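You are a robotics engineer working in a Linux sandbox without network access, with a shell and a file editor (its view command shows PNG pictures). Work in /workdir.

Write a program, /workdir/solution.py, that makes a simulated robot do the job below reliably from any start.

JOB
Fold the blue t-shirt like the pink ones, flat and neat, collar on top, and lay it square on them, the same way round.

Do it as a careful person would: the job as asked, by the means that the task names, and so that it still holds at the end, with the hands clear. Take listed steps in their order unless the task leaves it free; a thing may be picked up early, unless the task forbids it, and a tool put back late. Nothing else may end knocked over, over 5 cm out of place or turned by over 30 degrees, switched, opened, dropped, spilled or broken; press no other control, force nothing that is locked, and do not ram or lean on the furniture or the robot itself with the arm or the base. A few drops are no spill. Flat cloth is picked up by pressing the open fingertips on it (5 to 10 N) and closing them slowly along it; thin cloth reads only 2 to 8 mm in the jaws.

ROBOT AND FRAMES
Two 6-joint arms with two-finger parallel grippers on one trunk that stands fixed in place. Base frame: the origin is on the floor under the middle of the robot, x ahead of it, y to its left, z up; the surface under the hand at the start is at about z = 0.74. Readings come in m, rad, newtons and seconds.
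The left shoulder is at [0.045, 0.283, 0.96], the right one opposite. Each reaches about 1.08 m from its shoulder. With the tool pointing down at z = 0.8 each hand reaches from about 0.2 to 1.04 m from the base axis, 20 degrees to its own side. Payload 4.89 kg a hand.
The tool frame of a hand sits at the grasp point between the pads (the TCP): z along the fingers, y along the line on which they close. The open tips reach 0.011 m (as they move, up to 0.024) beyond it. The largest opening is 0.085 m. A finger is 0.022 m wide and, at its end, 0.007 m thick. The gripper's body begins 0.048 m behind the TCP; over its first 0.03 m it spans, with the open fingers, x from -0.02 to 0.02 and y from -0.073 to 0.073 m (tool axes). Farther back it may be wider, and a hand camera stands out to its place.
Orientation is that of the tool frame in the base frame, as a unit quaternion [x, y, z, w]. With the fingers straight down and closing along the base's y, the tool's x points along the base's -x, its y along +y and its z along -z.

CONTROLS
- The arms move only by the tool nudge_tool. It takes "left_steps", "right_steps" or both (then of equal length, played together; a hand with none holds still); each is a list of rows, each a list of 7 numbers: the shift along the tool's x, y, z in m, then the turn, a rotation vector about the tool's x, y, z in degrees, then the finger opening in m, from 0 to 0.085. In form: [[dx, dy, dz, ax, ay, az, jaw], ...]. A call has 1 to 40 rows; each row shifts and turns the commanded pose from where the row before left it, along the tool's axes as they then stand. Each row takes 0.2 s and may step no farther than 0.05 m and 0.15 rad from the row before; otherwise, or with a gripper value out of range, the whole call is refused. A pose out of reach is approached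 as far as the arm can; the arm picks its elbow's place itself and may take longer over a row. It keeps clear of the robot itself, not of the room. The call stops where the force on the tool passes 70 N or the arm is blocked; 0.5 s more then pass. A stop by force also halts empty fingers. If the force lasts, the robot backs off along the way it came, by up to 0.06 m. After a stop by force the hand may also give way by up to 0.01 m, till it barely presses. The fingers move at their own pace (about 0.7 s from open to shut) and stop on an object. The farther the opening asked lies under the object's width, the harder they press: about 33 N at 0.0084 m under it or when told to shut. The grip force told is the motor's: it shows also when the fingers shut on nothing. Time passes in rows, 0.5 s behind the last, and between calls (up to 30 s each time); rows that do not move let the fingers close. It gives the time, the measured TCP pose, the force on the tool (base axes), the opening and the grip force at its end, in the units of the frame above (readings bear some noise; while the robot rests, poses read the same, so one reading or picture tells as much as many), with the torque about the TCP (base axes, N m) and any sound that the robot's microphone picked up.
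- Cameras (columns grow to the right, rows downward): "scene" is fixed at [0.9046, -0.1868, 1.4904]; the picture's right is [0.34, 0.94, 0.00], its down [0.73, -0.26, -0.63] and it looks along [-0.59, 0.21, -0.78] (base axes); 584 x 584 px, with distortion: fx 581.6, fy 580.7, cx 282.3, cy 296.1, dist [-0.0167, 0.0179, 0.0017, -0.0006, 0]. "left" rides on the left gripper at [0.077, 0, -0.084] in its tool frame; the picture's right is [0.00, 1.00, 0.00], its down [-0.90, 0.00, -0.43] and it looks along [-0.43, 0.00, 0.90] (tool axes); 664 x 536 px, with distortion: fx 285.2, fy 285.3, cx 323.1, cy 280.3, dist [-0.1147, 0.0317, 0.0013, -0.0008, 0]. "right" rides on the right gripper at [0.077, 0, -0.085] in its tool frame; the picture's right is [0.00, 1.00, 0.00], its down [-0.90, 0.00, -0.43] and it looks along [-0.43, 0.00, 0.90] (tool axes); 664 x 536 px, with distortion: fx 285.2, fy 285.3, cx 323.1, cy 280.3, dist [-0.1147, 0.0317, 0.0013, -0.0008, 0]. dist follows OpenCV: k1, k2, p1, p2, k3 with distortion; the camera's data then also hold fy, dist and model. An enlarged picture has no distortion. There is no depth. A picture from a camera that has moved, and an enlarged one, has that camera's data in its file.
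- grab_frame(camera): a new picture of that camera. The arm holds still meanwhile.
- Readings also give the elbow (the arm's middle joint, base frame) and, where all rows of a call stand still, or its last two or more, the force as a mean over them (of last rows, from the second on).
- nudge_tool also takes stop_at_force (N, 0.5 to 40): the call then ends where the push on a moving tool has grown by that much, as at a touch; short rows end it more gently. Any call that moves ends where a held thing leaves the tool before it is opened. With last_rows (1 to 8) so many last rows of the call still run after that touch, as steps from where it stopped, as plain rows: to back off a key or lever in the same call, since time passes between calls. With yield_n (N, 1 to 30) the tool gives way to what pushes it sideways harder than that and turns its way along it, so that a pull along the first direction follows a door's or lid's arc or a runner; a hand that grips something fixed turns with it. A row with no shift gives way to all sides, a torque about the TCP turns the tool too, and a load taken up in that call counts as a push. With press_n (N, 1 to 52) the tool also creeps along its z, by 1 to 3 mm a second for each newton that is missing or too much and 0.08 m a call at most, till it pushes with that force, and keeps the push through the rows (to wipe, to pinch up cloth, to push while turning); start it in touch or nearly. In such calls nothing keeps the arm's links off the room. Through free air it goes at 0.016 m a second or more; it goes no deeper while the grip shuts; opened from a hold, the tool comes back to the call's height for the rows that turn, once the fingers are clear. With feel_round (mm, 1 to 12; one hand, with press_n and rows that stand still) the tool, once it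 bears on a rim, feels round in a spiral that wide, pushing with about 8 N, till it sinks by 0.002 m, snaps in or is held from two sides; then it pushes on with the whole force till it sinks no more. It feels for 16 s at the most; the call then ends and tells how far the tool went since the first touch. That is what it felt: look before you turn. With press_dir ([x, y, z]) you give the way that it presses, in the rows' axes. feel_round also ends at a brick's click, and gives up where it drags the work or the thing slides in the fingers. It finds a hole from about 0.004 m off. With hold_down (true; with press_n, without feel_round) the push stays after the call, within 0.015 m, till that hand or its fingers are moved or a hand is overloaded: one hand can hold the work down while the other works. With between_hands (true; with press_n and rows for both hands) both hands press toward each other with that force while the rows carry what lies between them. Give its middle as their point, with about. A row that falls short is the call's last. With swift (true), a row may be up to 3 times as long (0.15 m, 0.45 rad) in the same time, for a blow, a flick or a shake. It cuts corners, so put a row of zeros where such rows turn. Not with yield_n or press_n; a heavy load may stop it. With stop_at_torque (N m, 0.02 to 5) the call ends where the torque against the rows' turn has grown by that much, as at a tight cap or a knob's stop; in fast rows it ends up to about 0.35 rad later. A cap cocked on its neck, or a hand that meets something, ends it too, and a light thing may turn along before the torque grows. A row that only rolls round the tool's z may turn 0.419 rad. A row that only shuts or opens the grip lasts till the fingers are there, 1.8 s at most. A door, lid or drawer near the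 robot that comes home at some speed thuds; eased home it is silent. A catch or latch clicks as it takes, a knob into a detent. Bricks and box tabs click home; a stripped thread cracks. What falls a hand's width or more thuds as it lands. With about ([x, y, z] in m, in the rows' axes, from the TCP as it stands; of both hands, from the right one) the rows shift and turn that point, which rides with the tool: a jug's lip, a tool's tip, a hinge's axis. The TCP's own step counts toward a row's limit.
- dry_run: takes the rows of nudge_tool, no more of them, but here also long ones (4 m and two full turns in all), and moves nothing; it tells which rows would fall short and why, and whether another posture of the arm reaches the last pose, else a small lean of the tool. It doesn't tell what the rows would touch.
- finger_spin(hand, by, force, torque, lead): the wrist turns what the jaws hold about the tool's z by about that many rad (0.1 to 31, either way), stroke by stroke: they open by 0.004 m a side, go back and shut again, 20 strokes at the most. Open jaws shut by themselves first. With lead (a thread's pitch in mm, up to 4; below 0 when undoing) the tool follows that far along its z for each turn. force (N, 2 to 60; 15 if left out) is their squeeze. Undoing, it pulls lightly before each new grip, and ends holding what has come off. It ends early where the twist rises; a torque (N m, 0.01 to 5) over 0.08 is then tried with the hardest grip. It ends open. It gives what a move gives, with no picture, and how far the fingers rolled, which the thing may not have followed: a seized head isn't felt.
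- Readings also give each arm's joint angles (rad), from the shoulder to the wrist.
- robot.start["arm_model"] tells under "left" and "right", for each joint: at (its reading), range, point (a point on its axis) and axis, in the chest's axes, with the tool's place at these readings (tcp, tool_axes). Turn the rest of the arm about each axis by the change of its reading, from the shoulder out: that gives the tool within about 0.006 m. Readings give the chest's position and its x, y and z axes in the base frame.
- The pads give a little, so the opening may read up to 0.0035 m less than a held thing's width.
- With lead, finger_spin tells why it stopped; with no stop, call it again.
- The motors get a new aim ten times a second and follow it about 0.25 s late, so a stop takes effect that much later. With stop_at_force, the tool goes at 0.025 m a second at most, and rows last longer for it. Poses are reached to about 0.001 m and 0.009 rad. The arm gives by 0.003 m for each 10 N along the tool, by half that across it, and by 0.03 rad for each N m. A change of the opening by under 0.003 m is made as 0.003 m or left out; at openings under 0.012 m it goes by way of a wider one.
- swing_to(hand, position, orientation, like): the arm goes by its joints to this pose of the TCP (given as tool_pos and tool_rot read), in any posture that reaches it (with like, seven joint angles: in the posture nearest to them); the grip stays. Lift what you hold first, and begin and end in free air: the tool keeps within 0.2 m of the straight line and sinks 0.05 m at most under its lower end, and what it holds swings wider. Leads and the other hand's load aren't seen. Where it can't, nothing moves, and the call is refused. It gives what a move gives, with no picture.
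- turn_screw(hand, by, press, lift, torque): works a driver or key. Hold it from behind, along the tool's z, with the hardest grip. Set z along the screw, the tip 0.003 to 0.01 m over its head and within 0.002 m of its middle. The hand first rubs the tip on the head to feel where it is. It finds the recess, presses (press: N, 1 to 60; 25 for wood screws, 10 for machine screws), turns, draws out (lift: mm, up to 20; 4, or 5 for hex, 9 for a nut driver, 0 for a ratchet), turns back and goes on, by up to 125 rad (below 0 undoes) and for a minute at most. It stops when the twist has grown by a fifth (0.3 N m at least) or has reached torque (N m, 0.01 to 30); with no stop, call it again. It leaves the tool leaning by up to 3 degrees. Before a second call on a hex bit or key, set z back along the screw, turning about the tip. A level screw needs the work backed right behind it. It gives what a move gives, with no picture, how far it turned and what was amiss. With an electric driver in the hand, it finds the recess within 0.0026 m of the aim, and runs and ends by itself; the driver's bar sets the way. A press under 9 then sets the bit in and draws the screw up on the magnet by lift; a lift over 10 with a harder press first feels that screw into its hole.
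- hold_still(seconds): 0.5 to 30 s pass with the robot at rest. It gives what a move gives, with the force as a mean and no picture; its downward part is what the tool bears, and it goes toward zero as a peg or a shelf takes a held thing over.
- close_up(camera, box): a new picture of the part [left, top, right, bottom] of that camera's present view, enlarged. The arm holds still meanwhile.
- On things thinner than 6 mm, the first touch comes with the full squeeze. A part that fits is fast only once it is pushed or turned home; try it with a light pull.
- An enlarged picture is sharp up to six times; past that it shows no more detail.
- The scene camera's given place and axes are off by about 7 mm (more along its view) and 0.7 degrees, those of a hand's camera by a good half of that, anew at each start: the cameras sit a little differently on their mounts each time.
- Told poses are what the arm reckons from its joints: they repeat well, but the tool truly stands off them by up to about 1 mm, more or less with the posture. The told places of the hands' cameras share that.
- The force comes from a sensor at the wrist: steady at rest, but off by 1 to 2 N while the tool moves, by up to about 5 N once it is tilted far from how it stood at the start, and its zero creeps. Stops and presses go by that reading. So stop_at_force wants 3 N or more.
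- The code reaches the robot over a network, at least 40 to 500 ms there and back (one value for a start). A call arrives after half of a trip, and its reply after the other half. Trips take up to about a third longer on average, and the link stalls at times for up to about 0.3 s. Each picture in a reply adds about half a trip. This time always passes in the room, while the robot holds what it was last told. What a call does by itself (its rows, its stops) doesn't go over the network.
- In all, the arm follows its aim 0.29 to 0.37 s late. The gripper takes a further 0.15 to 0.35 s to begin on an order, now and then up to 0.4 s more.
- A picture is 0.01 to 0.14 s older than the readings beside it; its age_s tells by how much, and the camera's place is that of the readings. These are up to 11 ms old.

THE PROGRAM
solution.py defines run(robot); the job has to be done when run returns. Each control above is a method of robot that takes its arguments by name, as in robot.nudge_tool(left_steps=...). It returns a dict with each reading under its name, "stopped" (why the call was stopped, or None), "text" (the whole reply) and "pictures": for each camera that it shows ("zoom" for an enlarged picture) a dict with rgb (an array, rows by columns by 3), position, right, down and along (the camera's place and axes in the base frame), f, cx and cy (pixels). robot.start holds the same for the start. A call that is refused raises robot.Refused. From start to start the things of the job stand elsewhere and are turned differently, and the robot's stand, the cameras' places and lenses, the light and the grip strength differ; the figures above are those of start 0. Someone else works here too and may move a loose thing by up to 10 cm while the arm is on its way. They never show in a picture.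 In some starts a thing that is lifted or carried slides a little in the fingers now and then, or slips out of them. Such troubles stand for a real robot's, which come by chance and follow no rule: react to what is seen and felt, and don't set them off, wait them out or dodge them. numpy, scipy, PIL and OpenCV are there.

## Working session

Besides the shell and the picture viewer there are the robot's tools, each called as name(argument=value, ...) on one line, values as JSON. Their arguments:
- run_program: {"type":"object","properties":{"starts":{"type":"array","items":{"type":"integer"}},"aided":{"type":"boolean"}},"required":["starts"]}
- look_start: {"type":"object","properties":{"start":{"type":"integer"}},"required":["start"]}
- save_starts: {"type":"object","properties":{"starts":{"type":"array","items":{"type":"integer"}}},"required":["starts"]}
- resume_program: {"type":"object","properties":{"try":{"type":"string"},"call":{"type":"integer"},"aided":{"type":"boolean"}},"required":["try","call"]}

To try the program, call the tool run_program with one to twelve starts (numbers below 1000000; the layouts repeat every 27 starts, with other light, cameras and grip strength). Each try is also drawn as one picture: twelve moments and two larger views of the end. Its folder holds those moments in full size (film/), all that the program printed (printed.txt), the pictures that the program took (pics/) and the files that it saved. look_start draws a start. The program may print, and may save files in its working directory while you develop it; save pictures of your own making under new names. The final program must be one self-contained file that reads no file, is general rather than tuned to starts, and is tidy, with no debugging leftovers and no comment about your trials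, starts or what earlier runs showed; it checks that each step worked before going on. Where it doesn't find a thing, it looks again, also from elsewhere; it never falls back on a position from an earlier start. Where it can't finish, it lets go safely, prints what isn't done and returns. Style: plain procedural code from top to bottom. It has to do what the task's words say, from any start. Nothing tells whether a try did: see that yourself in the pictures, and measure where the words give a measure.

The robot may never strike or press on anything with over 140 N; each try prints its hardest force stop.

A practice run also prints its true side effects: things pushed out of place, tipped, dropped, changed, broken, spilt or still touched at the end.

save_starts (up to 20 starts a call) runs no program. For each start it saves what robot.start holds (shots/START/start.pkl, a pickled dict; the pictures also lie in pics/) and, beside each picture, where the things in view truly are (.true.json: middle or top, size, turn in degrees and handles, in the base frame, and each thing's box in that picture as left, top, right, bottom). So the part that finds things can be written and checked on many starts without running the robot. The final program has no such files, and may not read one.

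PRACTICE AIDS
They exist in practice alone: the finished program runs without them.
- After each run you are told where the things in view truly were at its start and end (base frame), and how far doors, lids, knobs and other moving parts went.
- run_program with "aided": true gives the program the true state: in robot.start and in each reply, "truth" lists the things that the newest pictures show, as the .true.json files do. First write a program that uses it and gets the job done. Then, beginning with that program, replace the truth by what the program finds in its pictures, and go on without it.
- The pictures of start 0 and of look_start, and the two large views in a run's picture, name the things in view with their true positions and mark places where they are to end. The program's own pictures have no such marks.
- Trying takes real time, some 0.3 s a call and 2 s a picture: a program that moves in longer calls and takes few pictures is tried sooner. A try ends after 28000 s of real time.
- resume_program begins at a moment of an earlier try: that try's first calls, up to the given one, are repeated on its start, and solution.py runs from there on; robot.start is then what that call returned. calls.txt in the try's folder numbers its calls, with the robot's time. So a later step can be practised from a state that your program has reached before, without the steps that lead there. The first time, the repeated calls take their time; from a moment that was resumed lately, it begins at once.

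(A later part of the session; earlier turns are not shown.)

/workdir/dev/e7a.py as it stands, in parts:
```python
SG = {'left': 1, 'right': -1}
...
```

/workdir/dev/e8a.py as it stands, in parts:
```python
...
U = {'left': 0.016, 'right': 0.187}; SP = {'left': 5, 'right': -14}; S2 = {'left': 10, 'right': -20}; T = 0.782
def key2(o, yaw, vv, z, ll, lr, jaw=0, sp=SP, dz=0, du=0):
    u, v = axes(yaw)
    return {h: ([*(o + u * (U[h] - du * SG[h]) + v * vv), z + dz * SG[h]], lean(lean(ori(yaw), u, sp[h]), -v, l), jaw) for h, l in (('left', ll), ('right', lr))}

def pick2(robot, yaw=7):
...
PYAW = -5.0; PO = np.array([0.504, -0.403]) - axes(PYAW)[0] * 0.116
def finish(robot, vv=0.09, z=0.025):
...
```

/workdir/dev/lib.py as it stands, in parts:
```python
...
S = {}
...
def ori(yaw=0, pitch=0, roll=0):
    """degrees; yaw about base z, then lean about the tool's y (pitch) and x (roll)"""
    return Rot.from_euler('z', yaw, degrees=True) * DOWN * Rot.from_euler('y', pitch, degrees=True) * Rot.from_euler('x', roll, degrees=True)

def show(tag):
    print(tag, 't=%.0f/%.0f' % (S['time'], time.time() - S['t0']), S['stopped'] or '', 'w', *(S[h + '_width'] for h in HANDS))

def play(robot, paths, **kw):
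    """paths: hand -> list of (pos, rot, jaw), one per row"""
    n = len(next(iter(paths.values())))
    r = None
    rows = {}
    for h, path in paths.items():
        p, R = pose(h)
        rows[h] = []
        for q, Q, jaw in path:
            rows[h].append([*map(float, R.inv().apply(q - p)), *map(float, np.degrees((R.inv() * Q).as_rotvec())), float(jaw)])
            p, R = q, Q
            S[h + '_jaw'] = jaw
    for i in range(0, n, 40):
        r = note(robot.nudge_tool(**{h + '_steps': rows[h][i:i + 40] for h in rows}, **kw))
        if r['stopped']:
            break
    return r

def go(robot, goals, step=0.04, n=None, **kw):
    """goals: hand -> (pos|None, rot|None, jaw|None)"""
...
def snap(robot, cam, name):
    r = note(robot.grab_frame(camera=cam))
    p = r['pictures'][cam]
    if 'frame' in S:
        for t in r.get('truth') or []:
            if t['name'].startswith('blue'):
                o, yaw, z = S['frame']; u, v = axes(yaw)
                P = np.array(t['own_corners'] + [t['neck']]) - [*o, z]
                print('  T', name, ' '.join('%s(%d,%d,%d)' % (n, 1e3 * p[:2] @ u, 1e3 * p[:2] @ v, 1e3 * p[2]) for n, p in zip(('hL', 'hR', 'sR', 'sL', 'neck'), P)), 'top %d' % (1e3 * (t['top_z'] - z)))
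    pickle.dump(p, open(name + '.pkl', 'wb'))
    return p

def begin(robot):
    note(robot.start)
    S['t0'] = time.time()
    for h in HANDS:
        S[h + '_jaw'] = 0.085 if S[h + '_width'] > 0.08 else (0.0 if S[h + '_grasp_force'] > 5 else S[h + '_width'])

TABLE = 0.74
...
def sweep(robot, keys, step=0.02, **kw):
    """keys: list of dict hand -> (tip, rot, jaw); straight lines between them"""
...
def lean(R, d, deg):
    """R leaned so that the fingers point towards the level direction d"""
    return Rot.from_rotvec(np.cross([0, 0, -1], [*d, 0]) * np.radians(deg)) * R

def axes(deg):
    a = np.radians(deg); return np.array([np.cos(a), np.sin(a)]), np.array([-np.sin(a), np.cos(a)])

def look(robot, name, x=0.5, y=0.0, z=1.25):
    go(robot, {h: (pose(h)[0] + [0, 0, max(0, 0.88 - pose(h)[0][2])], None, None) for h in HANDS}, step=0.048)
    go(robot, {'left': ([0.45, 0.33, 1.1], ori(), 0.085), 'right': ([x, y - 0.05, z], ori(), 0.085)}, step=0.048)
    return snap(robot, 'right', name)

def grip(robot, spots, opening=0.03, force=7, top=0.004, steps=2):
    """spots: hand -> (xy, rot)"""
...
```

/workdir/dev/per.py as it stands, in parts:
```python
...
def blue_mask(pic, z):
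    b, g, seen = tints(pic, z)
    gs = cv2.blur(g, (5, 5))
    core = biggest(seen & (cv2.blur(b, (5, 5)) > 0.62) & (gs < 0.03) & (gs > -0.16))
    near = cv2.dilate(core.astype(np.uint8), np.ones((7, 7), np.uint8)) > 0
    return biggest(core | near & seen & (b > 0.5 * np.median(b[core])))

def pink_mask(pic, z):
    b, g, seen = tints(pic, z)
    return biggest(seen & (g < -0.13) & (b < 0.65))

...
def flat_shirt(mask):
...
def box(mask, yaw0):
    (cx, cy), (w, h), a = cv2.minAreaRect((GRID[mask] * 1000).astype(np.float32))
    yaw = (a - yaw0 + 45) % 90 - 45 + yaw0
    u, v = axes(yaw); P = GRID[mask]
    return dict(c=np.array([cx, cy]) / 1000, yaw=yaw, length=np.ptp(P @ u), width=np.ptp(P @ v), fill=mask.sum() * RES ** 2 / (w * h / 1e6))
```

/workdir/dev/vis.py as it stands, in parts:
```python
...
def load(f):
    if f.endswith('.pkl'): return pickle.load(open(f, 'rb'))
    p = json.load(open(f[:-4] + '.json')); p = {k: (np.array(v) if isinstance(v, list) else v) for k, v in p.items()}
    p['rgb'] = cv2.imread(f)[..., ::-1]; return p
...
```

resume_program(try="runs/012_start4", call=20, aided=true)

```text
start 4: the program ran to its end; ended at 89 s after 26 calls; force stops 0; side effects: none; picture: runs/013_start4/film.png
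truly, at the start (base frame, m): blue t-shirt middle [0.6, -0.007, 0.742], its own corners (two of the hem, then the upper outer ends) [[0.347, 0.125, 0.742], [0.394, -0.204, 0.742], [0.749, -0.24, 0.743], [0.678, 0.259, 0.743]], the middle of its top edge [0.801, 0.022, 0.742], 100% lying open; folded pink t-shirt middle [0.504, -0.403, 0.771], turned -95.0 degrees; floral cloth middle [0.844, 0.425, 0.766], its own corners [[0.887, 0.381, 0.74], [0.797, 0.287, 0.758], [0.712, 0.505, 0.74], [0.859, 0.607, 0.74]], 29% lying open; folded pink t-shirt middle [0.514, -0.405, 0.75], turned -97.0 degrees
truly, at the end (base frame, m): blue t-shirt middle [0.533, -0.024, 0.755], its own corners (two of the hem, then the upper outer ends) [[0.624, 0.006, 0.741], [0.638, -0.04, 0.741], [0.55, -0.013, 0.741], [0.552, -0.019, 0.745]], the middle of its top edge [0.648, -0.014, 0.759], 26% lying open; folded pink t-shirt middle [0.504, -0.403, 0.771], turned -95.0 degrees; folded pink t-shirt middle [0.514, -0.405, 0.75], turned -97.0 degrees; floral cloth middle [0.844, 0.425, 0.766], its own corners [[0.887, 0.381, 0.74], [0.797, 0.287, 0.758], [0.712, 0.505, 0.74], [0.859, 0.607, 0.74]], 29% lying open
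pressed t=40/30  w 0.0356 0.0356
shut t=46/104  w 0.0024 0.006
  T top hL(192,152,2) hR(208,35,105) sR(133,0,26) sL(106,168,1) neck(219,51,80) top 169
  T b1 hL(192,152,2) hR(206,-39,1) sR(121,0,1) sL(106,168,1) neck(220,-2,25) top 42
moved [ 0.00421676 -0.01695752] 7.575837743439494
pressed t=68/233  w 0.0356 0.0356
shut t=74/323  w 0.0072 0.0044
  T top hL(200,-47,93) hR(205,-37,2) sR(121,0,1) sL(124,-15,19) neck(218,-55,80) top 168
  T b2 hL(197,9,1) hR(205,-38,1) sR(121,0,1) sL(122,-6,5) neck(218,-13,19) top 44
{'c': array([ 0.54425867, -0.02469978]), 'yaw': 8.652542114257812, 'length': np.float64(0.23189559246982605), 'width': np.float64(0.18156199915474153), 'fill': np.float64(0.9310405013557029)}
  T b2side hL(197,9,1) hR(205,-38,1) sR(121,0,1) sL(122,-6,5) neck(218,-13,19) top 44
end t=89/426  w 0.0852 0.0852
```

run_program(starts=[4], aided=true)

```text
start 4: the program ran to its end; ended at 98 s after 53 calls; force stops 0; side effects: none; picture: runs/014_start4/film.png
truly, at the start (base frame, m): blue t-shirt middle [0.6, -0.007, 0.742], its own corners (two of the hem, then the upper outer ends) [[0.347, 0.125, 0.742], [0.394, -0.204, 0.742], [0.749, -0.24, 0.743], [0.678, 0.259, 0.743]], the middle of its top edge [0.801, 0.022, 0.742], 100% lying open; folded pink t-shirt middle [0.504, -0.403, 0.771], turned -95.0 degrees; floral cloth middle [0.844, 0.425, 0.766], its own corners [[0.887, 0.381, 0.74], [0.797, 0.287, 0.758], [0.712, 0.505, 0.74], [0.859, 0.607, 0.74]], 29% lying open; folded pink t-shirt middle [0.514, -0.405, 0.75], turned -97.0 degrees
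truly, at the end (base frame, m): blue t-shirt middle [0.461, -0.015, 0.756], its own corners (two of the hem, then the upper outer ends) [[0.489, 0.008, 0.759], [0.485, -0.061, 0.762], [0.515, 0.016, 0.753], [0.513, -0.023, 0.741]], the middle of its top edge [0.588, 0.001, 0.742], 29% lying open; folded pink t-shirt middle [0.504, -0.403, 0.771], turned -95.0 degrees; folded pink t-shirt middle [0.514, -0.405, 0.75], turned -97.0 degrees
pressed t=12/25  w 0.0356 0.0352
shut t=15/50  w 0.0032 0.0036
  T top hL(0,-39,103) hR(1,-151,2) sR(348,-235,2) sL(351,-17,17) neck(432,-45,82) top 173
  T a1 hL(0,29,2) hR(1,-151,2) sR(348,-235,2) sL(337,-12,1) neck(431,16,2) top 28
moved [-0.00046633  0.01452222] 7.6592799128201845
pressed t=36/195  w 0.0352 0.0356
shut t=38/215  w 0.0036 0.0032
  T top hL(0,29,2) hR(3,48,104) sR(355,33,23) sL(335,-14,1) neck(428,64,69) top 172
  T a2 hL(1,29,2) hR(4,-9,2) sR(354,24,5) sL(335,-14,1) neck(432,9,11) top 33
{'o': array([ 0.372203  , -0.02990188]), 'yaw': np.float64(7.329423716064464), 'half': np.float64(0.09024392119895529), 'length': np.float64(0.43860230612879736)}
pressed t=58/365  w 0.0352 0.0348
shut t=62/400  w 0.0048 0.006
  T top hL(166,31,15) hR(175,-15,12) sR(344,25,5) sL(325,-14,1) neck(420,6,7) top 110
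  T a3 hL(164,30,4) hR(167,-26,2) sR(344,25,5) sL(325,-14,1) neck(420,6,7) top 39
{'o': array([ 0.45680368, -0.01728241]), 'yaw': np.float64(6.520662143998976), 'half': np.float64(0.09168848827981421), 'length': np.float64(0.3394199707224671)}
pressed t=81/566  w 0.0356 0.0356
shut t=84/594  w 0.0056 0.006
  T top hL(164,32,8) hR(159,-30,14) sR(208,32,5) sL(190,-7,1) neck(286,8,2) top 100
  T a4 hL(123,31,19) hR(109,-36,22) sR(149,36,13) sL(142,-2,1) neck(220,11,2) top 41
{'c': array([ 0.47884958, -0.01346573]), 'yaw': 5.599339485168457, 'length': np.float64(0.23799621778610008), 'width': np.float64(0.19947501919728788), 'fill': np.float64(0.9167064381278053)}
  T a4side hL(123,31,19) hR(109,-36,22) sR(149,36,13) sL(142,-2,1) neck(220,11,2) top 41
end t=98/680  w 0.0852 0.0852
```

```bash
cd /workdir; python3 dev/vis.py 0.755 0.3 0.72 -0.2 0.2 0.0008 4 runs/013_start4/b1.pkl runs/013_start4/b2.pkl runs/014_start4/a3.pkl runs/014_start4/a4.pkl; python3 - <<'E'
import pickle,cv2,numpy as np
a=cv2.imread('dev/m.png')
ims=[pickle.load(open(f,'rb'))['rgb'][::-1,::-1,::-1] for f in ('runs/013_start4/b2side.pkl','runs/014_start4/a4side.pkl')]
b=np.hstack([cv2.resize(np.ascontiguousarray(i[100:400,80:584]),(1000,595)) for i in ims])
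cv2.imwrite('dev/m.png',np.vstack([a[:,:2000],b[:,:a[:,:2000].shape[1]]]))
E
```

```text
(no output)
```

View /workdir/dev/m.png

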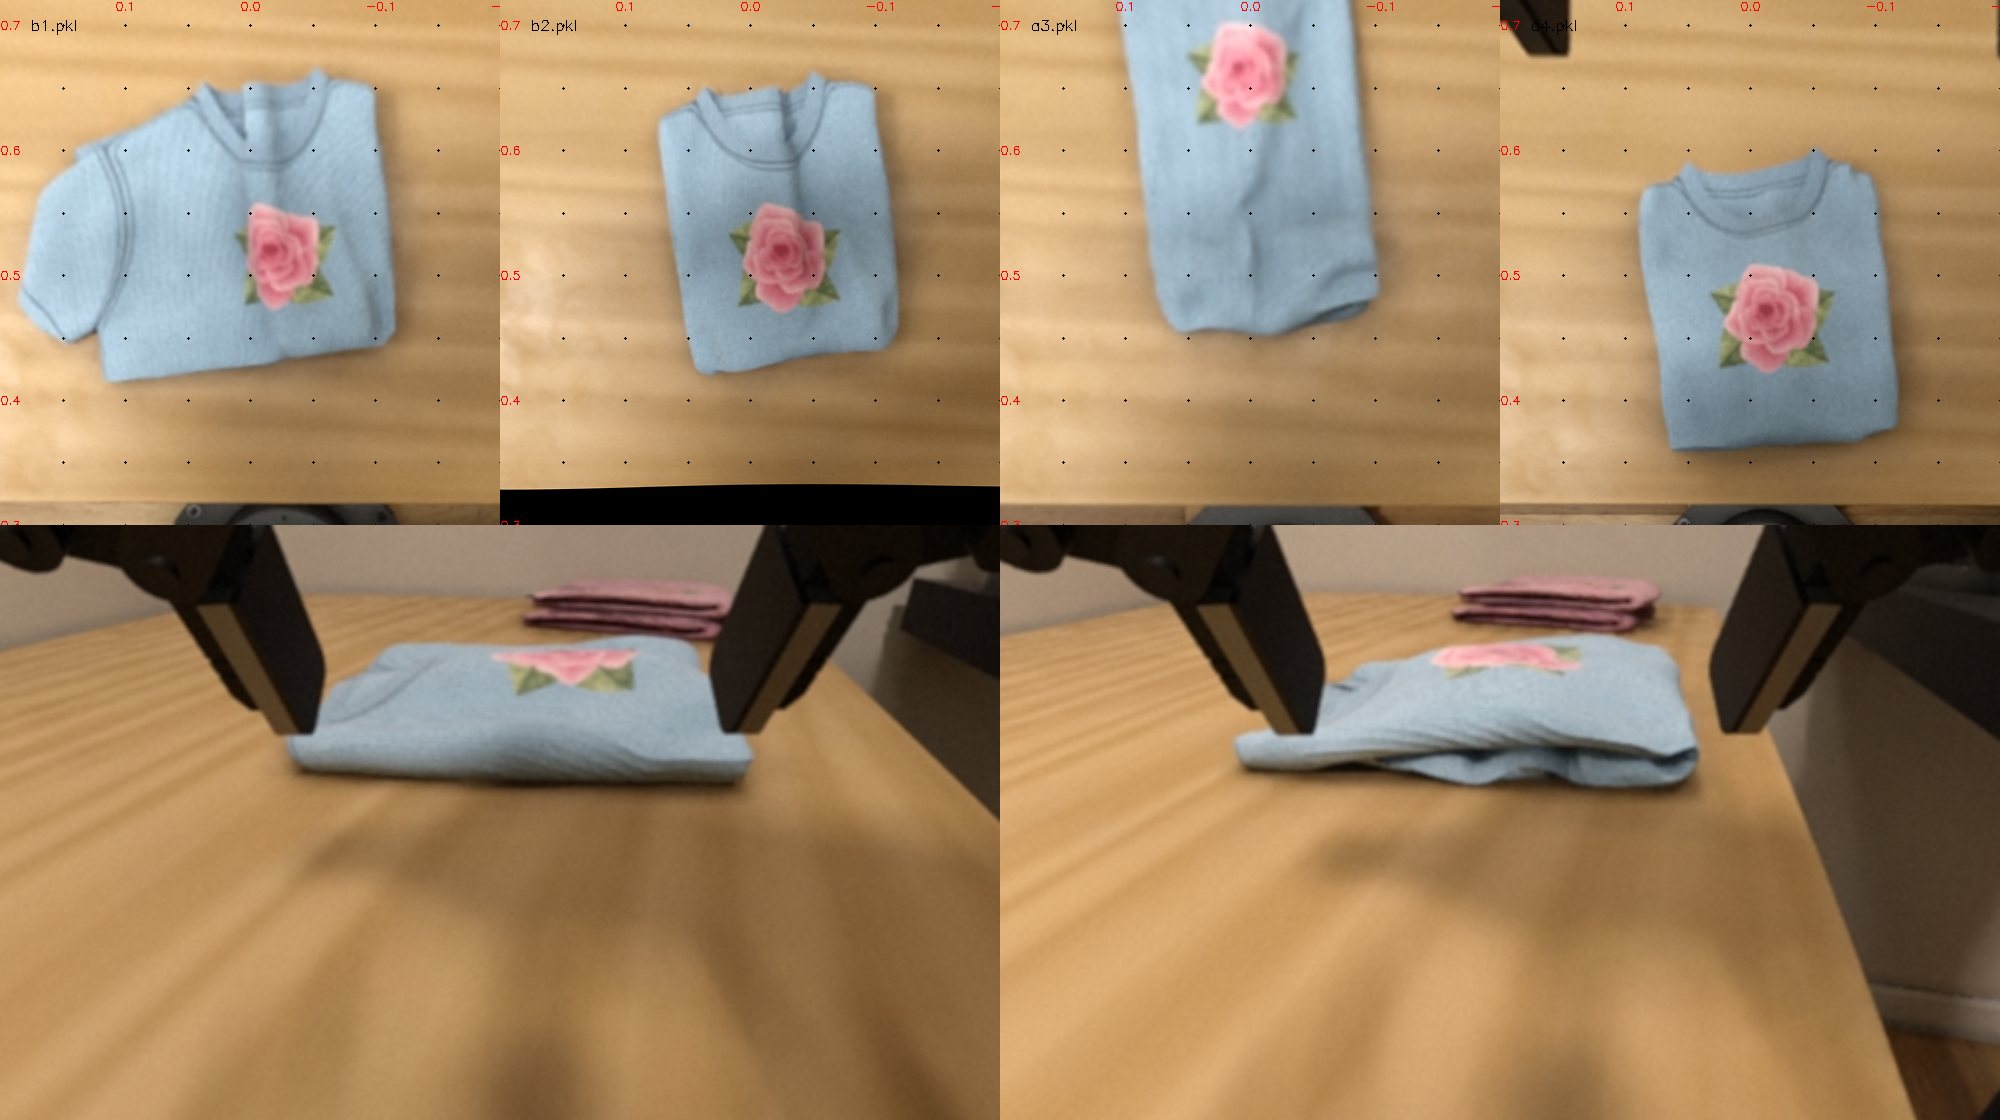

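```bash
cd /workdir
cat > dev/e10a.py <<'E'
def half(robot):
    f = flat_shirt(blue_mask(look(robot, 'a0'), 0.744))
    hem, yaw = f['hem'], f['yaw']; u, v = axes(yaw)
    F = 0.224; H = 0.138
    R = {h: ori(yaw - 90 * s) for h, s in SG.items()}
    go(robot, {h: ([*(hem + u * F + v * s * H), 0.92], R[h], 0.035) for h, s in SG.items()}, step=0.048)
    grip(robot, {h: (hem + u * F + v * s * H, R[h]) for h, s in SG.items()}, opening=0.035)
    def key(uu, z, l, jaw=0, half=H):
        return {h: ([*(hem + u * uu + v * s * half), TABLE + z], lean(R[h], u, l), jaw) for h, s in SG.items()}
    S['frame'] = (hem + u * (F - 0.166), yaw, TABLE)
    sweep(robot, [key(F + 0.01, 0.025, 0), key(F + 0.13, 0.245, 35), key(F + 0.10, 0.205, 35), key(F + 0.02, 0.15, 35), key(F - 0.11, 0.03, 40), key(F - 0.155, 0.01, 40)], step=0.025)
    sweep(robot, [key(F - 0.155, 0.013, 40, 0.022), key(F - 0.19, 0.05, 35, 0.022), key(F - 0.17, 0.12, 20, 0.022)])
    return yaw

def pat(robot, spots, force=12):
    u, v = axes(PYAW)
    go(robot, {'left': ([0.45, 0.1, 1.05], ori(), 0.085)}, step=0.048)
    R = lean(ori(PYAW), -v, 25)
    for a, b in spots:
        p = PO + u * a + v * b
        sweep(robot, [{'right': ([*p, T + 0.08], R, 0.02)}], step=0.04)
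        sweep(robot, [{'right': ([*p, T + 0.012], R, 0.02)}], step=0.015, stop_at_force=force)
        show('pat'); print(S['right_force'], S['right_tool_pos'])
        sweep(robot, [{'right': ([*p, T + 0.08], R, 0.02)}], step=0.03)
        snap(robot, 'scene', 'pat')
    go(robot, {'right': ([0.53, -0.33, 1.05], ori(), 0.085)}, step=0.048)
    print(box(blue_mask(snap(robot, 'right', 'a4'), 0.8), PYAW))
E
cat > dev/e10.py <<'E'
def run(robot):
    begin(robot)
    U['right'] = 0.18
    pick2(robot, half(robot))
    S['frame'] = (PO, PYAW, T)
    K = lambda *a, **k: key2(PO, PYAW, *a, **k)
    sweep(robot, [K(0.2, T + 0.33, 45, 40, 0, S2), K(0.05, T + 0.21, 45, 42, 0, S2)], step=0.022)
    snap(robot, 'left', 'in')
    sweep(robot, [K(-0.085, T + 0.22, 45, 42, 0, S2)], step=0.02)
    snap(robot, 'left', 'right')
    sweep(robot, [K(-0.08, T + 0.15, 45, 42, 0, S2)], step=0.02)
    snap(robot, 'left', 'sunk')
    sweep(robot, [K(0.0, T + 0.085, 45, 40, 0, S2)], step=0.02)
    snap(robot, 'left', 'low')
    sweep(robot, [K(0.085, T + 0.022, 50, 40)], step=0.02)
    snap(robot, 'left', 'down')
    finish(robot, 0.085, 0.022)
    pat(robot, [(0.025, -0.06), (0.025, -0.02)])
E
cat dev/lib.py dev/per.py dev/e7a.py dev/e8a.py dev/e10a.py dev/e10.py > solution.py; python3 dev/mock.py runs/011_start4/a0.pkl runs/012_start4/a1.pkl | grep  '!!\|mock\|Err'
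```

```text
mock time 67.6 34
```

run_program(starts=[4], aided=true)

```text
start 4: the program ran to its end; ended at 87 s after 46 calls; force stops 0; side effects: none; picture: runs/015_start4/film.png
truly, at the start (base frame, m): blue t-shirt middle [0.6, -0.007, 0.742], its own corners (two of the hem, then the upper outer ends) [[0.347, 0.125, 0.742], [0.394, -0.204, 0.742], [0.749, -0.24, 0.743], [0.678, 0.259, 0.743]], the middle of its top edge [0.801, 0.022, 0.742], 100% lying open; folded pink t-shirt middle [0.504, -0.403, 0.771], turned -95.0 degrees; floral cloth middle [0.844, 0.425, 0.766], its own corners [[0.887, 0.381, 0.74], [0.797, 0.287, 0.758], [0.712, 0.505, 0.74], [0.859, 0.607, 0.74]], 29% lying open; folded pink t-shirt middle [0.514, -0.405, 0.75], turned -97.0 degrees
truly, at the end (base frame, m): blue t-shirt middle [0.487, -0.403, 0.792], its own corners (two of the hem, then the upper outer ends) [[0.606, -0.372, 0.783], [0.581, -0.435, 0.783], [0.506, -0.378, 0.782], [0.499, -0.446, 0.791]], the middle of its top edge [0.6, -0.404, 0.789], 29% lying open; folded pink t-shirt middle [0.504, -0.403, 0.771], turned -95.0 degrees; folded pink t-shirt middle [0.514, -0.405, 0.75], turned -97.0 degrees
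pressed t=12/22  w 0.0356 0.0356
shut t=15/43  w 0.0036 0.0032
  T a1 hL(209,155,4) hR(197,-167,2) sR(96,-174,1) sL(100,171,1) neck(204,0,7) top 26
{'o': array([ 0.4224048 , -0.02920181]), 'yaw': np.float64(5.8551315314581), 'half': np.float64(0.16688088614660776), 'length': np.float64(0.2278572211998069)}
pressed t=35/137  w 0.0356 0.0352
shut t=42/200  w 0.0064 0.0048
top t=47/243  w 0.0024 0.0044
  T in hL(212,55,155) hR(189,110,-15) sR(101,102,-41) sL(109,71,72) neck(208,28,143) top 222
  T right hL(212,-77,164) hR(195,-25,5) sR(117,26,1) sL(109,-61,81) neck(209,-103,152) top 231
  T sunk hL(214,-78,94) hR(191,-28,6) sR(117,26,1) sL(109,-63,14) neck(210,-106,82) top 162
  T low hL(212,-5,30) hR(193,-32,8) sR(117,26,1) sL(109,-65,9) neck(207,-59,35) top 97
  T down hL(213,40,1) hR(195,-24,1) sR(116,25,0) sL(114,-43,9) neck(211,8,11) top 40
  T a2 hL(214,39,1) hR(195,-25,1) sR(115,25,0) sL(114,-43,9) neck(211,7,7) top 39
{'c': array([ 0.49712967, -0.40415402]), 'yaw': -4.8990936279296875, 'length': np.float64(0.23046921287755068), 'width': np.float64(0.19904159542653488), 'fill': np.float64(0.9156592703591271)}
  T a3 hL(214,39,1) hR(195,-25,1) sR(115,25,0) sL(114,-43,9) neck(211,7,7) top 39
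end t=68/390  w 0.0852 0.0852
pat t=77/412  w 0.0852 0.02
[0.1, -0.4, 2.4] [0.4098, -0.4446, 0.8173]
  T pat hL(214,39,1) hR(195,-25,1) sR(115,25,0) sL(114,-43,9) neck(211,7,7) top 30
pat t=83/437  w 0.0852 0.02
[0.0, -0.7, 1.3] [0.4127, -0.4049, 0.8171]
  T pat hL(214,39,1) hR(195,-25,1) sR(115,25,0) sL(114,-43,9) neck(211,7,7) top 30
  T a4 hL(214,39,1) hR(195,-25,1) sR(115,25,0) sL(114,-43,9) neck(211,7,7) top 30
{'c': array([ 0.49777472, -0.40429495]), 'yaw': -4.8990936279296875, 'length': np.float64(0.22915972887708103), 'width': np.float64(0.1992123963103184), 'fill': np.float64(0.9175610128535648)}
```

```bash
cd /workdir; cat runs/015_start4/calls.txt | tr '\n' ';' | sed 's/nudge_tool/n/g;s/grab_frame/G/g'; python3 dev/vis.py 0.8 0.35 0.65 -0.55 -0.25 0.0006 2 runs/015_start4/a2.pkl runs/015_start4/a4.pkl; python3 - <<'E'
import pickle,cv2,numpy as np
a=cv2.imread('dev/m.png')
L=lambda n:pickle.load(open(f'runs/015_start4/{n}.pkl','rb'))['rgb'][...,::-1]
b=cv2.resize(np.ascontiguousarray(L('a3')[::-1,::-1][130:380,130:530]),(800,a.shape[0]))
top=np.hstack([a,b])
bot=np.hstack([cv2.resize(np.ascontiguousarray(L(n)[100:430,180:664]),(top.shape[1]//4,320)) for n in ('right','sunk','low','down')])
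cv2.imwrite('dev/m.png',np.vstack([top[:,:bot.shape[1]],bot]))
E
```

```text
1 1.6 s n;2 4.1 s n;3 4.2 s G;4 7.8 s n;5 9.3 s n;6 10.5 s n;7 12.0 s n;8 14.7 s n;9 21.3 s n;10 23.6 s n;11 24.6 s n;12 27.9 s n;13 28.0 s G;14 30.7 s n;15 32.4 s n;16 33.6 s n;17 34.9 s n;18 41.8 s n;19 46.6 s n;20 49.7 s n;21 49.9 s G;22 52.1 s n;23 52.2 s G;24 53.9 s n;25 54.0 s G;26 56.0 s n;27 56.1 s G;28 58.1 s n;29 58.4 s G;30 61.5 s n;31 63.6 s n;32 65.3 s n;33 65.4 s G;34 68.2 s n;35 68.3 s G;36 70.9 s n;37 73.7 s n;38 77.2 s n;39 78.5 s n;40 78.7 s G;41 79.8 s n;42 83.2 s n;43 84.5 s n;44 84.6 s G;45 86.5 s n;46 86.6 s G;
```

View /workdir/dev/m.png

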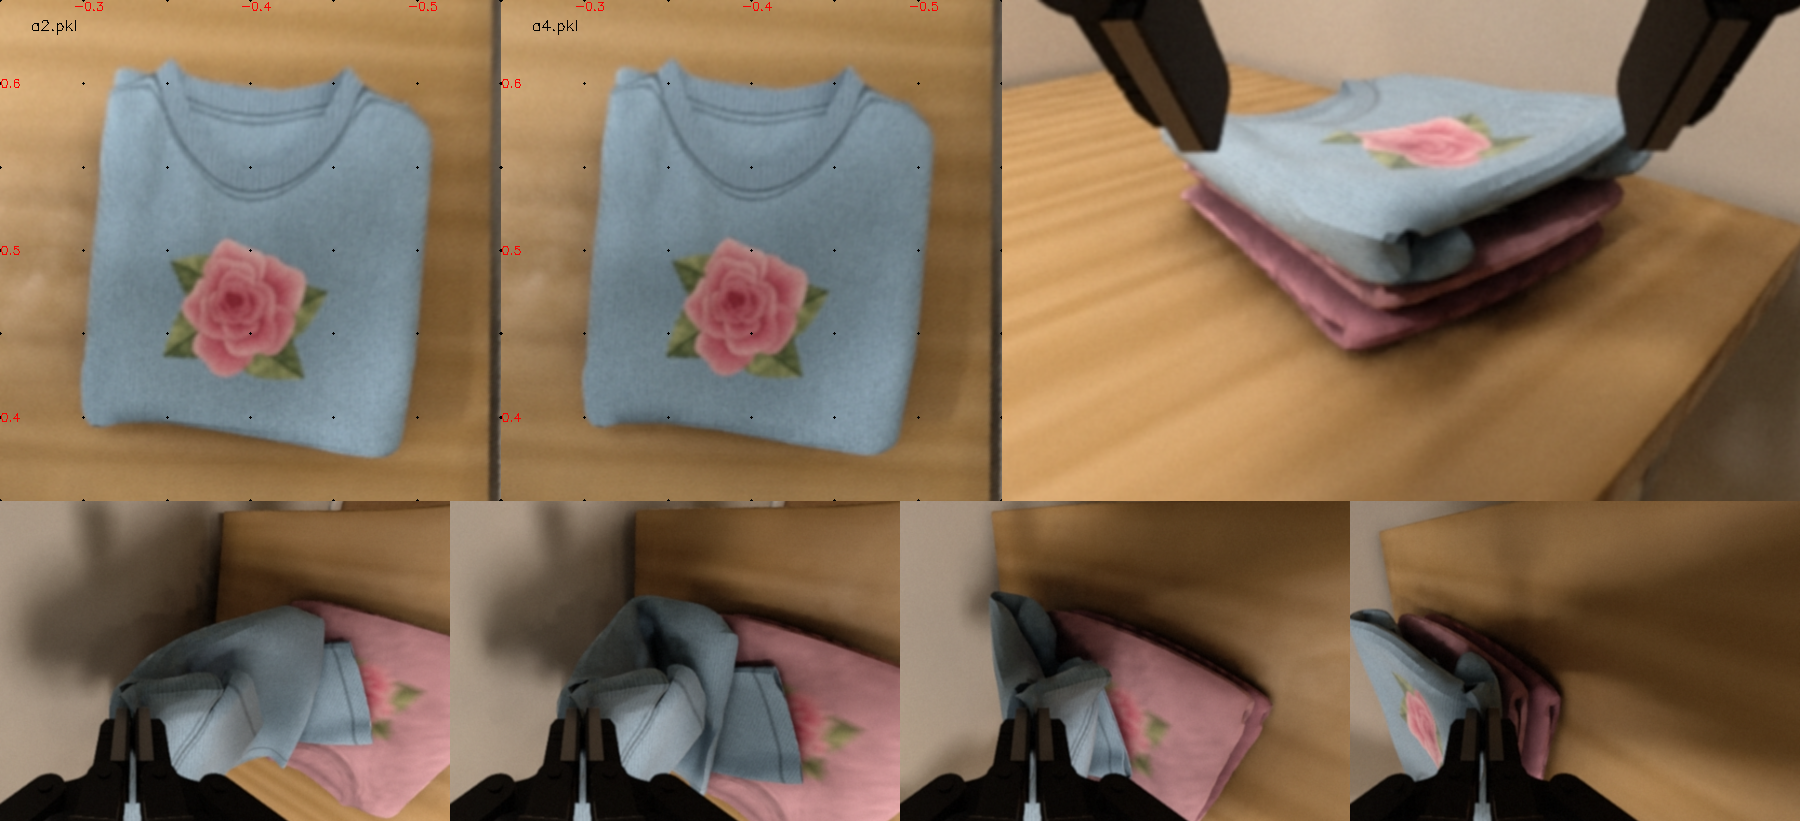

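```bash
cd /workdir
cat > dev/e11.py <<'E'
def run(robot):
    begin(robot)
    p = box(pink_mask(look(robot, 'v0'), 0.778), 0); c = p['c']
    sweep(robot, [{'right': ([c[0] + 0.02, c[1] + 0.04, 1.06], lean(ori(), [0, -1], 25), 0.085)}], step=0.045)
    snap(robot, 'right', 'v1'); snap(robot, 'scene', 's1')
    if abs(c[0] - 0.577) < 0.01:
        for rows in ([[0, -0.6, 0, 0, 0, 0, 0.085], [0, -0.6, 0, 0, 0, 0, 0.085]], [[0, -0.1, 0, 0, 0, 0, 0.085]]):
            r = robot.dry_run(left_steps=rows); print({k: v for k, v in r.items() if k in ('stopped', 'text')}, list(r))
E
cat dev/lib.py dev/per.py dev/e11.py > solution.py
```

```text
(no output)
```

run_program(starts=[27,28,29,30,31,32,33,34,35], aided=true)

```text
start 27: the program ran to its end; ended at 8 s after 8 calls; force stops 0; side effects: none; picture: runs/016_start27/film.png
truly, at the start (base frame, m): blue t-shirt middle [0.599, -0.039, 0.742], its own corners (two of the hem, then the upper outer ends) [[0.341, 0.082, 0.742], [0.402, -0.245, 0.742], [0.759, -0.265, 0.743], [0.665, 0.23, 0.743]], the middle of its top edge [0.798, -0.001, 0.742], 100% lying open; folded pink t-shirt middle [0.577, -0.392, 0.771], turned -111.0 degrees; folded pink t-shirt middle [0.587, -0.388, 0.75], turned -114.0 degrees; floral cloth middle [0.844, 0.425, 0.766], its own corners [[0.887, 0.38, 0.74], [0.797, 0.286, 0.758], [0.712, 0.505, 0.74], [0.859, 0.607, 0.74]], 29% lying open
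truly, at the end (base frame, m): blue t-shirt middle [0.599, -0.039, 0.742], its own corners (two of the hem, then the upper outer ends) [[0.341, 0.082, 0.742], [0.402, -0.245, 0.742], [0.759, -0.265, 0.743], [0.665, 0.23, 0.743]], the middle of its top edge [0.798, -0.001, 0.742], 100% lying open; folded pink t-shirt middle [0.577, -0.392, 0.771], turned -111.0 degrees; folded pink t-shirt middle [0.587, -0.388, 0.75], turned -114.0 degrees
{'stopped': None, 'text': 'left hand would fall short: row 1, 2 (row 1: the arm would meet the other arm; short by 0.103 m and 0.0 rad; no clear posture reaches the last pose from here)'} ['stopped', 'text', 'left hand would fall short', 'truth', 'pictures']
{'stopped': None, 'text': 'every row is in reach'} ['stopped', 'text', 'every row is in reach', 'truth', 'pictures']

start 28: the program ran to its end; ended at 7 s after 6 calls; force stops 0; side effects: none; picture: runs/016_start28/film.png
truly, at the start (base frame, m): blue t-shirt middle [0.598, -0.014, 0.742], its own corners (two of the hem, then the upper outer ends) [[0.352, 0.13, 0.742], [0.383, -0.201, 0.742], [0.735, -0.255, 0.743], [0.689, 0.247, 0.743]], the middle of its top edge [0.8, 0.004, 0.742], 100% lying open; folded pink t-shirt middle [0.495, -0.443, 0.771], turned -94.0 degrees; folded pink t-shirt middle [0.505, -0.444, 0.75], turned -96.0 degrees; floral cloth middle [0.844, 0.425, 0.766], its own corners [[0.887, 0.38, 0.74], [0.797, 0.286, 0.758], [0.712, 0.505, 0.74], [0.859, 0.607, 0.74]], 29% lying open
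truly, at the end (base frame, m): blue t-shirt middle [0.598, -0.014, 0.742], its own corners (two of the hem, then the upper outer ends) [[0.352, 0.13, 0.742], [0.383, -0.201, 0.742], [0.735, -0.255, 0.743], [0.689, 0.247, 0.743]], the middle of its top edge [0.8, 0.004, 0.742], 100% lying open; folded pink t-shirt middle [0.495, -0.443, 0.771], turned -94.0 degrees; folded pink t-shirt middle [0.505, -0.444, 0.75], turned -96.0 degrees

start 29: the program ran to its end; ended at 8 s after 8 calls; force stops 0; side effects: none; picture: runs/016_start29/film.png
truly, at the start (base frame, m): blue t-shirt middle [0.632, -0.141, 0.742], its own corners (two of the hem, then the upper outer ends) [[0.378, -0.012, 0.742], [0.429, -0.341, 0.742], [0.784, -0.372, 0.743], [0.706, 0.126, 0.743]], the middle of its top edge [0.833, -0.109, 0.742], 100% lying open; folded pink t-shirt middle [0.583, -0.486, 0.771], turned -97.0 degrees; folded pink t-shirt middle [0.593, -0.489, 0.75], turned -99.0 degrees
truly, at the end (base frame, m): blue t-shirt middle [0.632, -0.141, 0.742], its own corners (two of the hem, then the upper outer ends) [[0.378, -0.012, 0.742], [0.429, -0.341, 0.742], [0.784, -0.372, 0.743], [0.706, 0.126, 0.743]], the middle of its top edge [0.833, -0.109, 0.742], 100% lying open; folded pink t-shirt middle [0.583, -0.486, 0.771], turned -97.0 degrees; folded pink t-shirt middle [0.593, -0.489, 0.75], turned -99.0 degrees
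{'stopped': None, 'text': 'left hand would fall short: row 1, 2 (row 1: the arm would meet the other arm; short by 0.034 m and 0.0 rad; no clear posture reaches the last pose from here)'} ['stopped', 'text', 'left hand would fall short', 'truth', 'pictures']
{'stopped': None, 'text': 'every row is in reach'} ['stopped', 'text', 'every row is in reach', 'truth', 'pictures']

start 30: the program ran to its end; ended at 7 s after 6 calls; force stops 0; side effects: none; picture: runs/016_start30/film.png
truly, at the start (base frame, m): blue t-shirt middle [0.646, -0.077, 0.742], its own corners (two of the hem, then the upper outer ends) [[0.384, 0.034, 0.742], [0.456, -0.29, 0.742], [0.813, -0.299, 0.743], [0.703, 0.194, 0.743]], the middle of its top edge [0.844, -0.033, 0.742], 100% lying open; folded pink t-shirt middle [0.545, -0.451, 0.771], turned -103.0 degrees; folded pink t-shirt middle [0.555, -0.452, 0.75], turned -105.0 degrees; floral cloth middle [0.844, 0.375, 0.766], its own corners [[0.887, 0.331, 0.74], [0.797, 0.237, 0.758], [0.712, 0.455, 0.74], [0.859, 0.557, 0.74]], 29% lying open
truly, at the end (base frame, m): blue t-shirt middle [0.646, -0.077, 0.742], its own corners (two of the hem, then the upper outer ends) [[0.384, 0.034, 0.742], [0.456, -0.29, 0.742], [0.813, -0.299, 0.743], [0.703, 0.194, 0.743]], the middle of its top edge [0.844, -0.033, 0.742], 100% lying open; folded pink t-shirt middle [0.545, -0.451, 0.771], turned -103.0 degrees; folded pink t-shirt middle [0.555, -0.452, 0.75], turned -105.0 degrees

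start 31: the program ran to its end; ended at 7 s after 6 calls; force stops 0; side effects: none; picture: runs/016_start31/film.png
truly, at the start (base frame, m): blue t-shirt middle [0.6, -0.007, 0.742], its own corners (two of the hem, then the upper outer ends) [[0.347, 0.125, 0.742], [0.394, -0.205, 0.742], [0.749, -0.241, 0.743], [0.678, 0.259, 0.743]], the middle of its top edge [0.801, 0.021, 0.742], 100% lying open; folded pink t-shirt middle [0.503, -0.404, 0.771], turned -95.0 degrees; folded pink t-shirt middle [0.513, -0.405, 0.75], turned -97.0 degrees; floral cloth middle [0.844, 0.425, 0.766], its own corners [[0.887, 0.38, 0.74], [0.797, 0.286, 0.758], [0.712, 0.505, 0.74], [0.859, 0.607, 0.74]], 29% lying open
truly, at the end (base frame, m): blue t-shirt middle [0.6, -0.007, 0.742], its own corners (two of the hem, then the upper outer ends) [[0.347, 0.125, 0.742], [0.394, -0.205, 0.742], [0.749, -0.241, 0.743], [0.678, 0.259, 0.743]], the middle of its top edge [0.801, 0.021, 0.742], 100% lying open; folded pink t-shirt middle [0.503, -0.404, 0.771], turned -95.0 degrees; folded pink t-shirt middle [0.513, -0.405, 0.75], turned -97.0 degrees

start 32: the program ran to its end; ended at 9 s after 6 calls; force stops 0; side effects: none; picture: runs/016_start32/film.png
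truly, at the start (base frame, m): blue t-shirt middle [0.603, -0.01, 0.742], its own corners (two of the hem, then the upper outer ends) [[0.342, 0.105, 0.742], [0.411, -0.22, 0.742], [0.767, -0.233, 0.743], [0.663, 0.261, 0.743]], the middle of its top edge [0.802, 0.032, 0.742], 100% lying open; folded pink t-shirt middle [0.47, -0.381, 0.771], turned -86.0 degrees; folded pink t-shirt middle [0.482, -0.375, 0.75], turned -89.0 degrees; floral cloth middle [0.844, 0.425, 0.766], its own corners [[0.887, 0.38, 0.74], [0.797, 0.286, 0.758], [0.712, 0.505, 0.74], [0.859, 0.607, 0.74]], 29% lying open
truly, at the end (base frame, m): blue t-shirt middle [0.603, -0.01, 0.742], its own corners (two of the hem, then the upper outer ends) [[0.342, 0.105, 0.742], [0.411, -0.22, 0.742], [0.767, -0.233, 0.743], [0.663, 0.261, 0.743]], the middle of its top edge [0.802, 0.032, 0.742], 100% lying open; folded pink t-shirt middle [0.47, -0.381, 0.771], turned -86.0 degrees; folded pink t-shirt middle [0.482, -0.375, 0.75], turned -89.0 degrees

start 33: the program ran to its end; ended at 8 s after 6 calls; force stops 0; side effects: none; picture: runs/016_start33/film.png
truly, at the start (base frame, m): blue t-shirt middle [0.667, -0.022, 0.742], its own corners (two of the hem, then the upper outer ends) [[0.408, 0.098, 0.742], [0.471, -0.229, 0.742], [0.826, -0.248, 0.743], [0.732, 0.247, 0.743]], the middle of its top edge [0.866, 0.016, 0.742], 100% lying open; folded pink t-shirt middle [0.536, -0.416, 0.771], turned -96.0 degrees; folded pink t-shirt middle [0.546, -0.419, 0.75], turned -98.0 degrees
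truly, at the end (base frame, m): blue t-shirt middle [0.667, -0.022, 0.742], its own corners (two of the hem, then the upper outer ends) [[0.408, 0.098, 0.742], [0.471, -0.229, 0.742], [0.826, -0.248, 0.743], [0.732, 0.247, 0.743]], the middle of its top edge [0.866, 0.016, 0.742], 100% lying open; folded pink t-shirt middle [0.536, -0.416, 0.771], turned -96.0 degrees; folded pink t-shirt middle [0.546, -0.419, 0.75], turned -98.0 degrees

start 34: the program ran to its end; ended at 7 s after 6 calls; force stops 0; side effects: none; picture: runs/016_start34/film.png
truly, at the start (base frame, m): blue t-shirt middle [0.61, -0.028, 0.742], its own corners (two of the hem, then the upper outer ends) [[0.353, 0.096, 0.742], [0.411, -0.232, 0.742], [0.766, -0.257, 0.743], [0.68, 0.24, 0.743]], the middle of its top edge [0.81, 0.007, 0.742], 100% lying open; folded pink t-shirt middle [0.538, -0.417, 0.771], turned -104.0 degrees; folded pink t-shirt middle [0.548, -0.418, 0.75], turned -106.0 degrees
truly, at the end (base frame, m): blue t-shirt middle [0.61, -0.028, 0.742], its own corners (two of the hem, then the upper outer ends) [[0.353, 0.096, 0.742], [0.411, -0.232, 0.742], [0.766, -0.257, 0.743], [0.68, 0.24, 0.743]], the middle of its top edge [0.81, 0.007, 0.742], 100% lying open; folded pink t-shirt middle [0.538, -0.417, 0.771], turned -104.0 degrees; folded pink t-shirt middle [0.548, -0.418, 0.75], turned -106.0 degrees

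start 35: the program ran to its end; ended at 8 s after 6 calls; force stops 0; side effects: none; picture: runs/016_start35/film.png
truly, at the start (base frame, m): blue t-shirt middle [0.631, -0.012, 0.742], its own corners (two of the hem, then the upper outer ends) [[0.375, 0.114, 0.742], [0.431, -0.215, 0.742], [0.786, -0.242, 0.743], [0.702, 0.256, 0.743]], the middle of its top edge [0.831, 0.022, 0.742], 100% lying open; folded pink t-shirt middle [0.54, -0.411, 0.771], turned -85.0 degrees; folded pink t-shirt middle [0.552, -0.404, 0.75], turned -88.0 degrees; floral cloth middle [0.844, 0.425, 0.766], its own corners [[0.887, 0.38, 0.74], [0.797, 0.286, 0.758], [0.712, 0.505, 0.74], [0.859, 0.607, 0.74]], 29% lying open
truly, at the end (base frame, m): blue t-shirt middle [0.631, -0.012, 0.742], its own corners (two of the hem, then the upper outer ends) [[0.375, 0.114, 0.742], [0.431, -0.215, 0.742], [0.786, -0.242, 0.743], [0.702, 0.256, 0.743]], the middle of its top edge [0.831, 0.022, 0.742], 100% lying open; folded pink t-shirt middle [0.54, -0.411, 0.771], turned -85.0 degrees; folded pink t-shirt middle [0.552, -0.404, 0.75], turned -88.0 degrees
```

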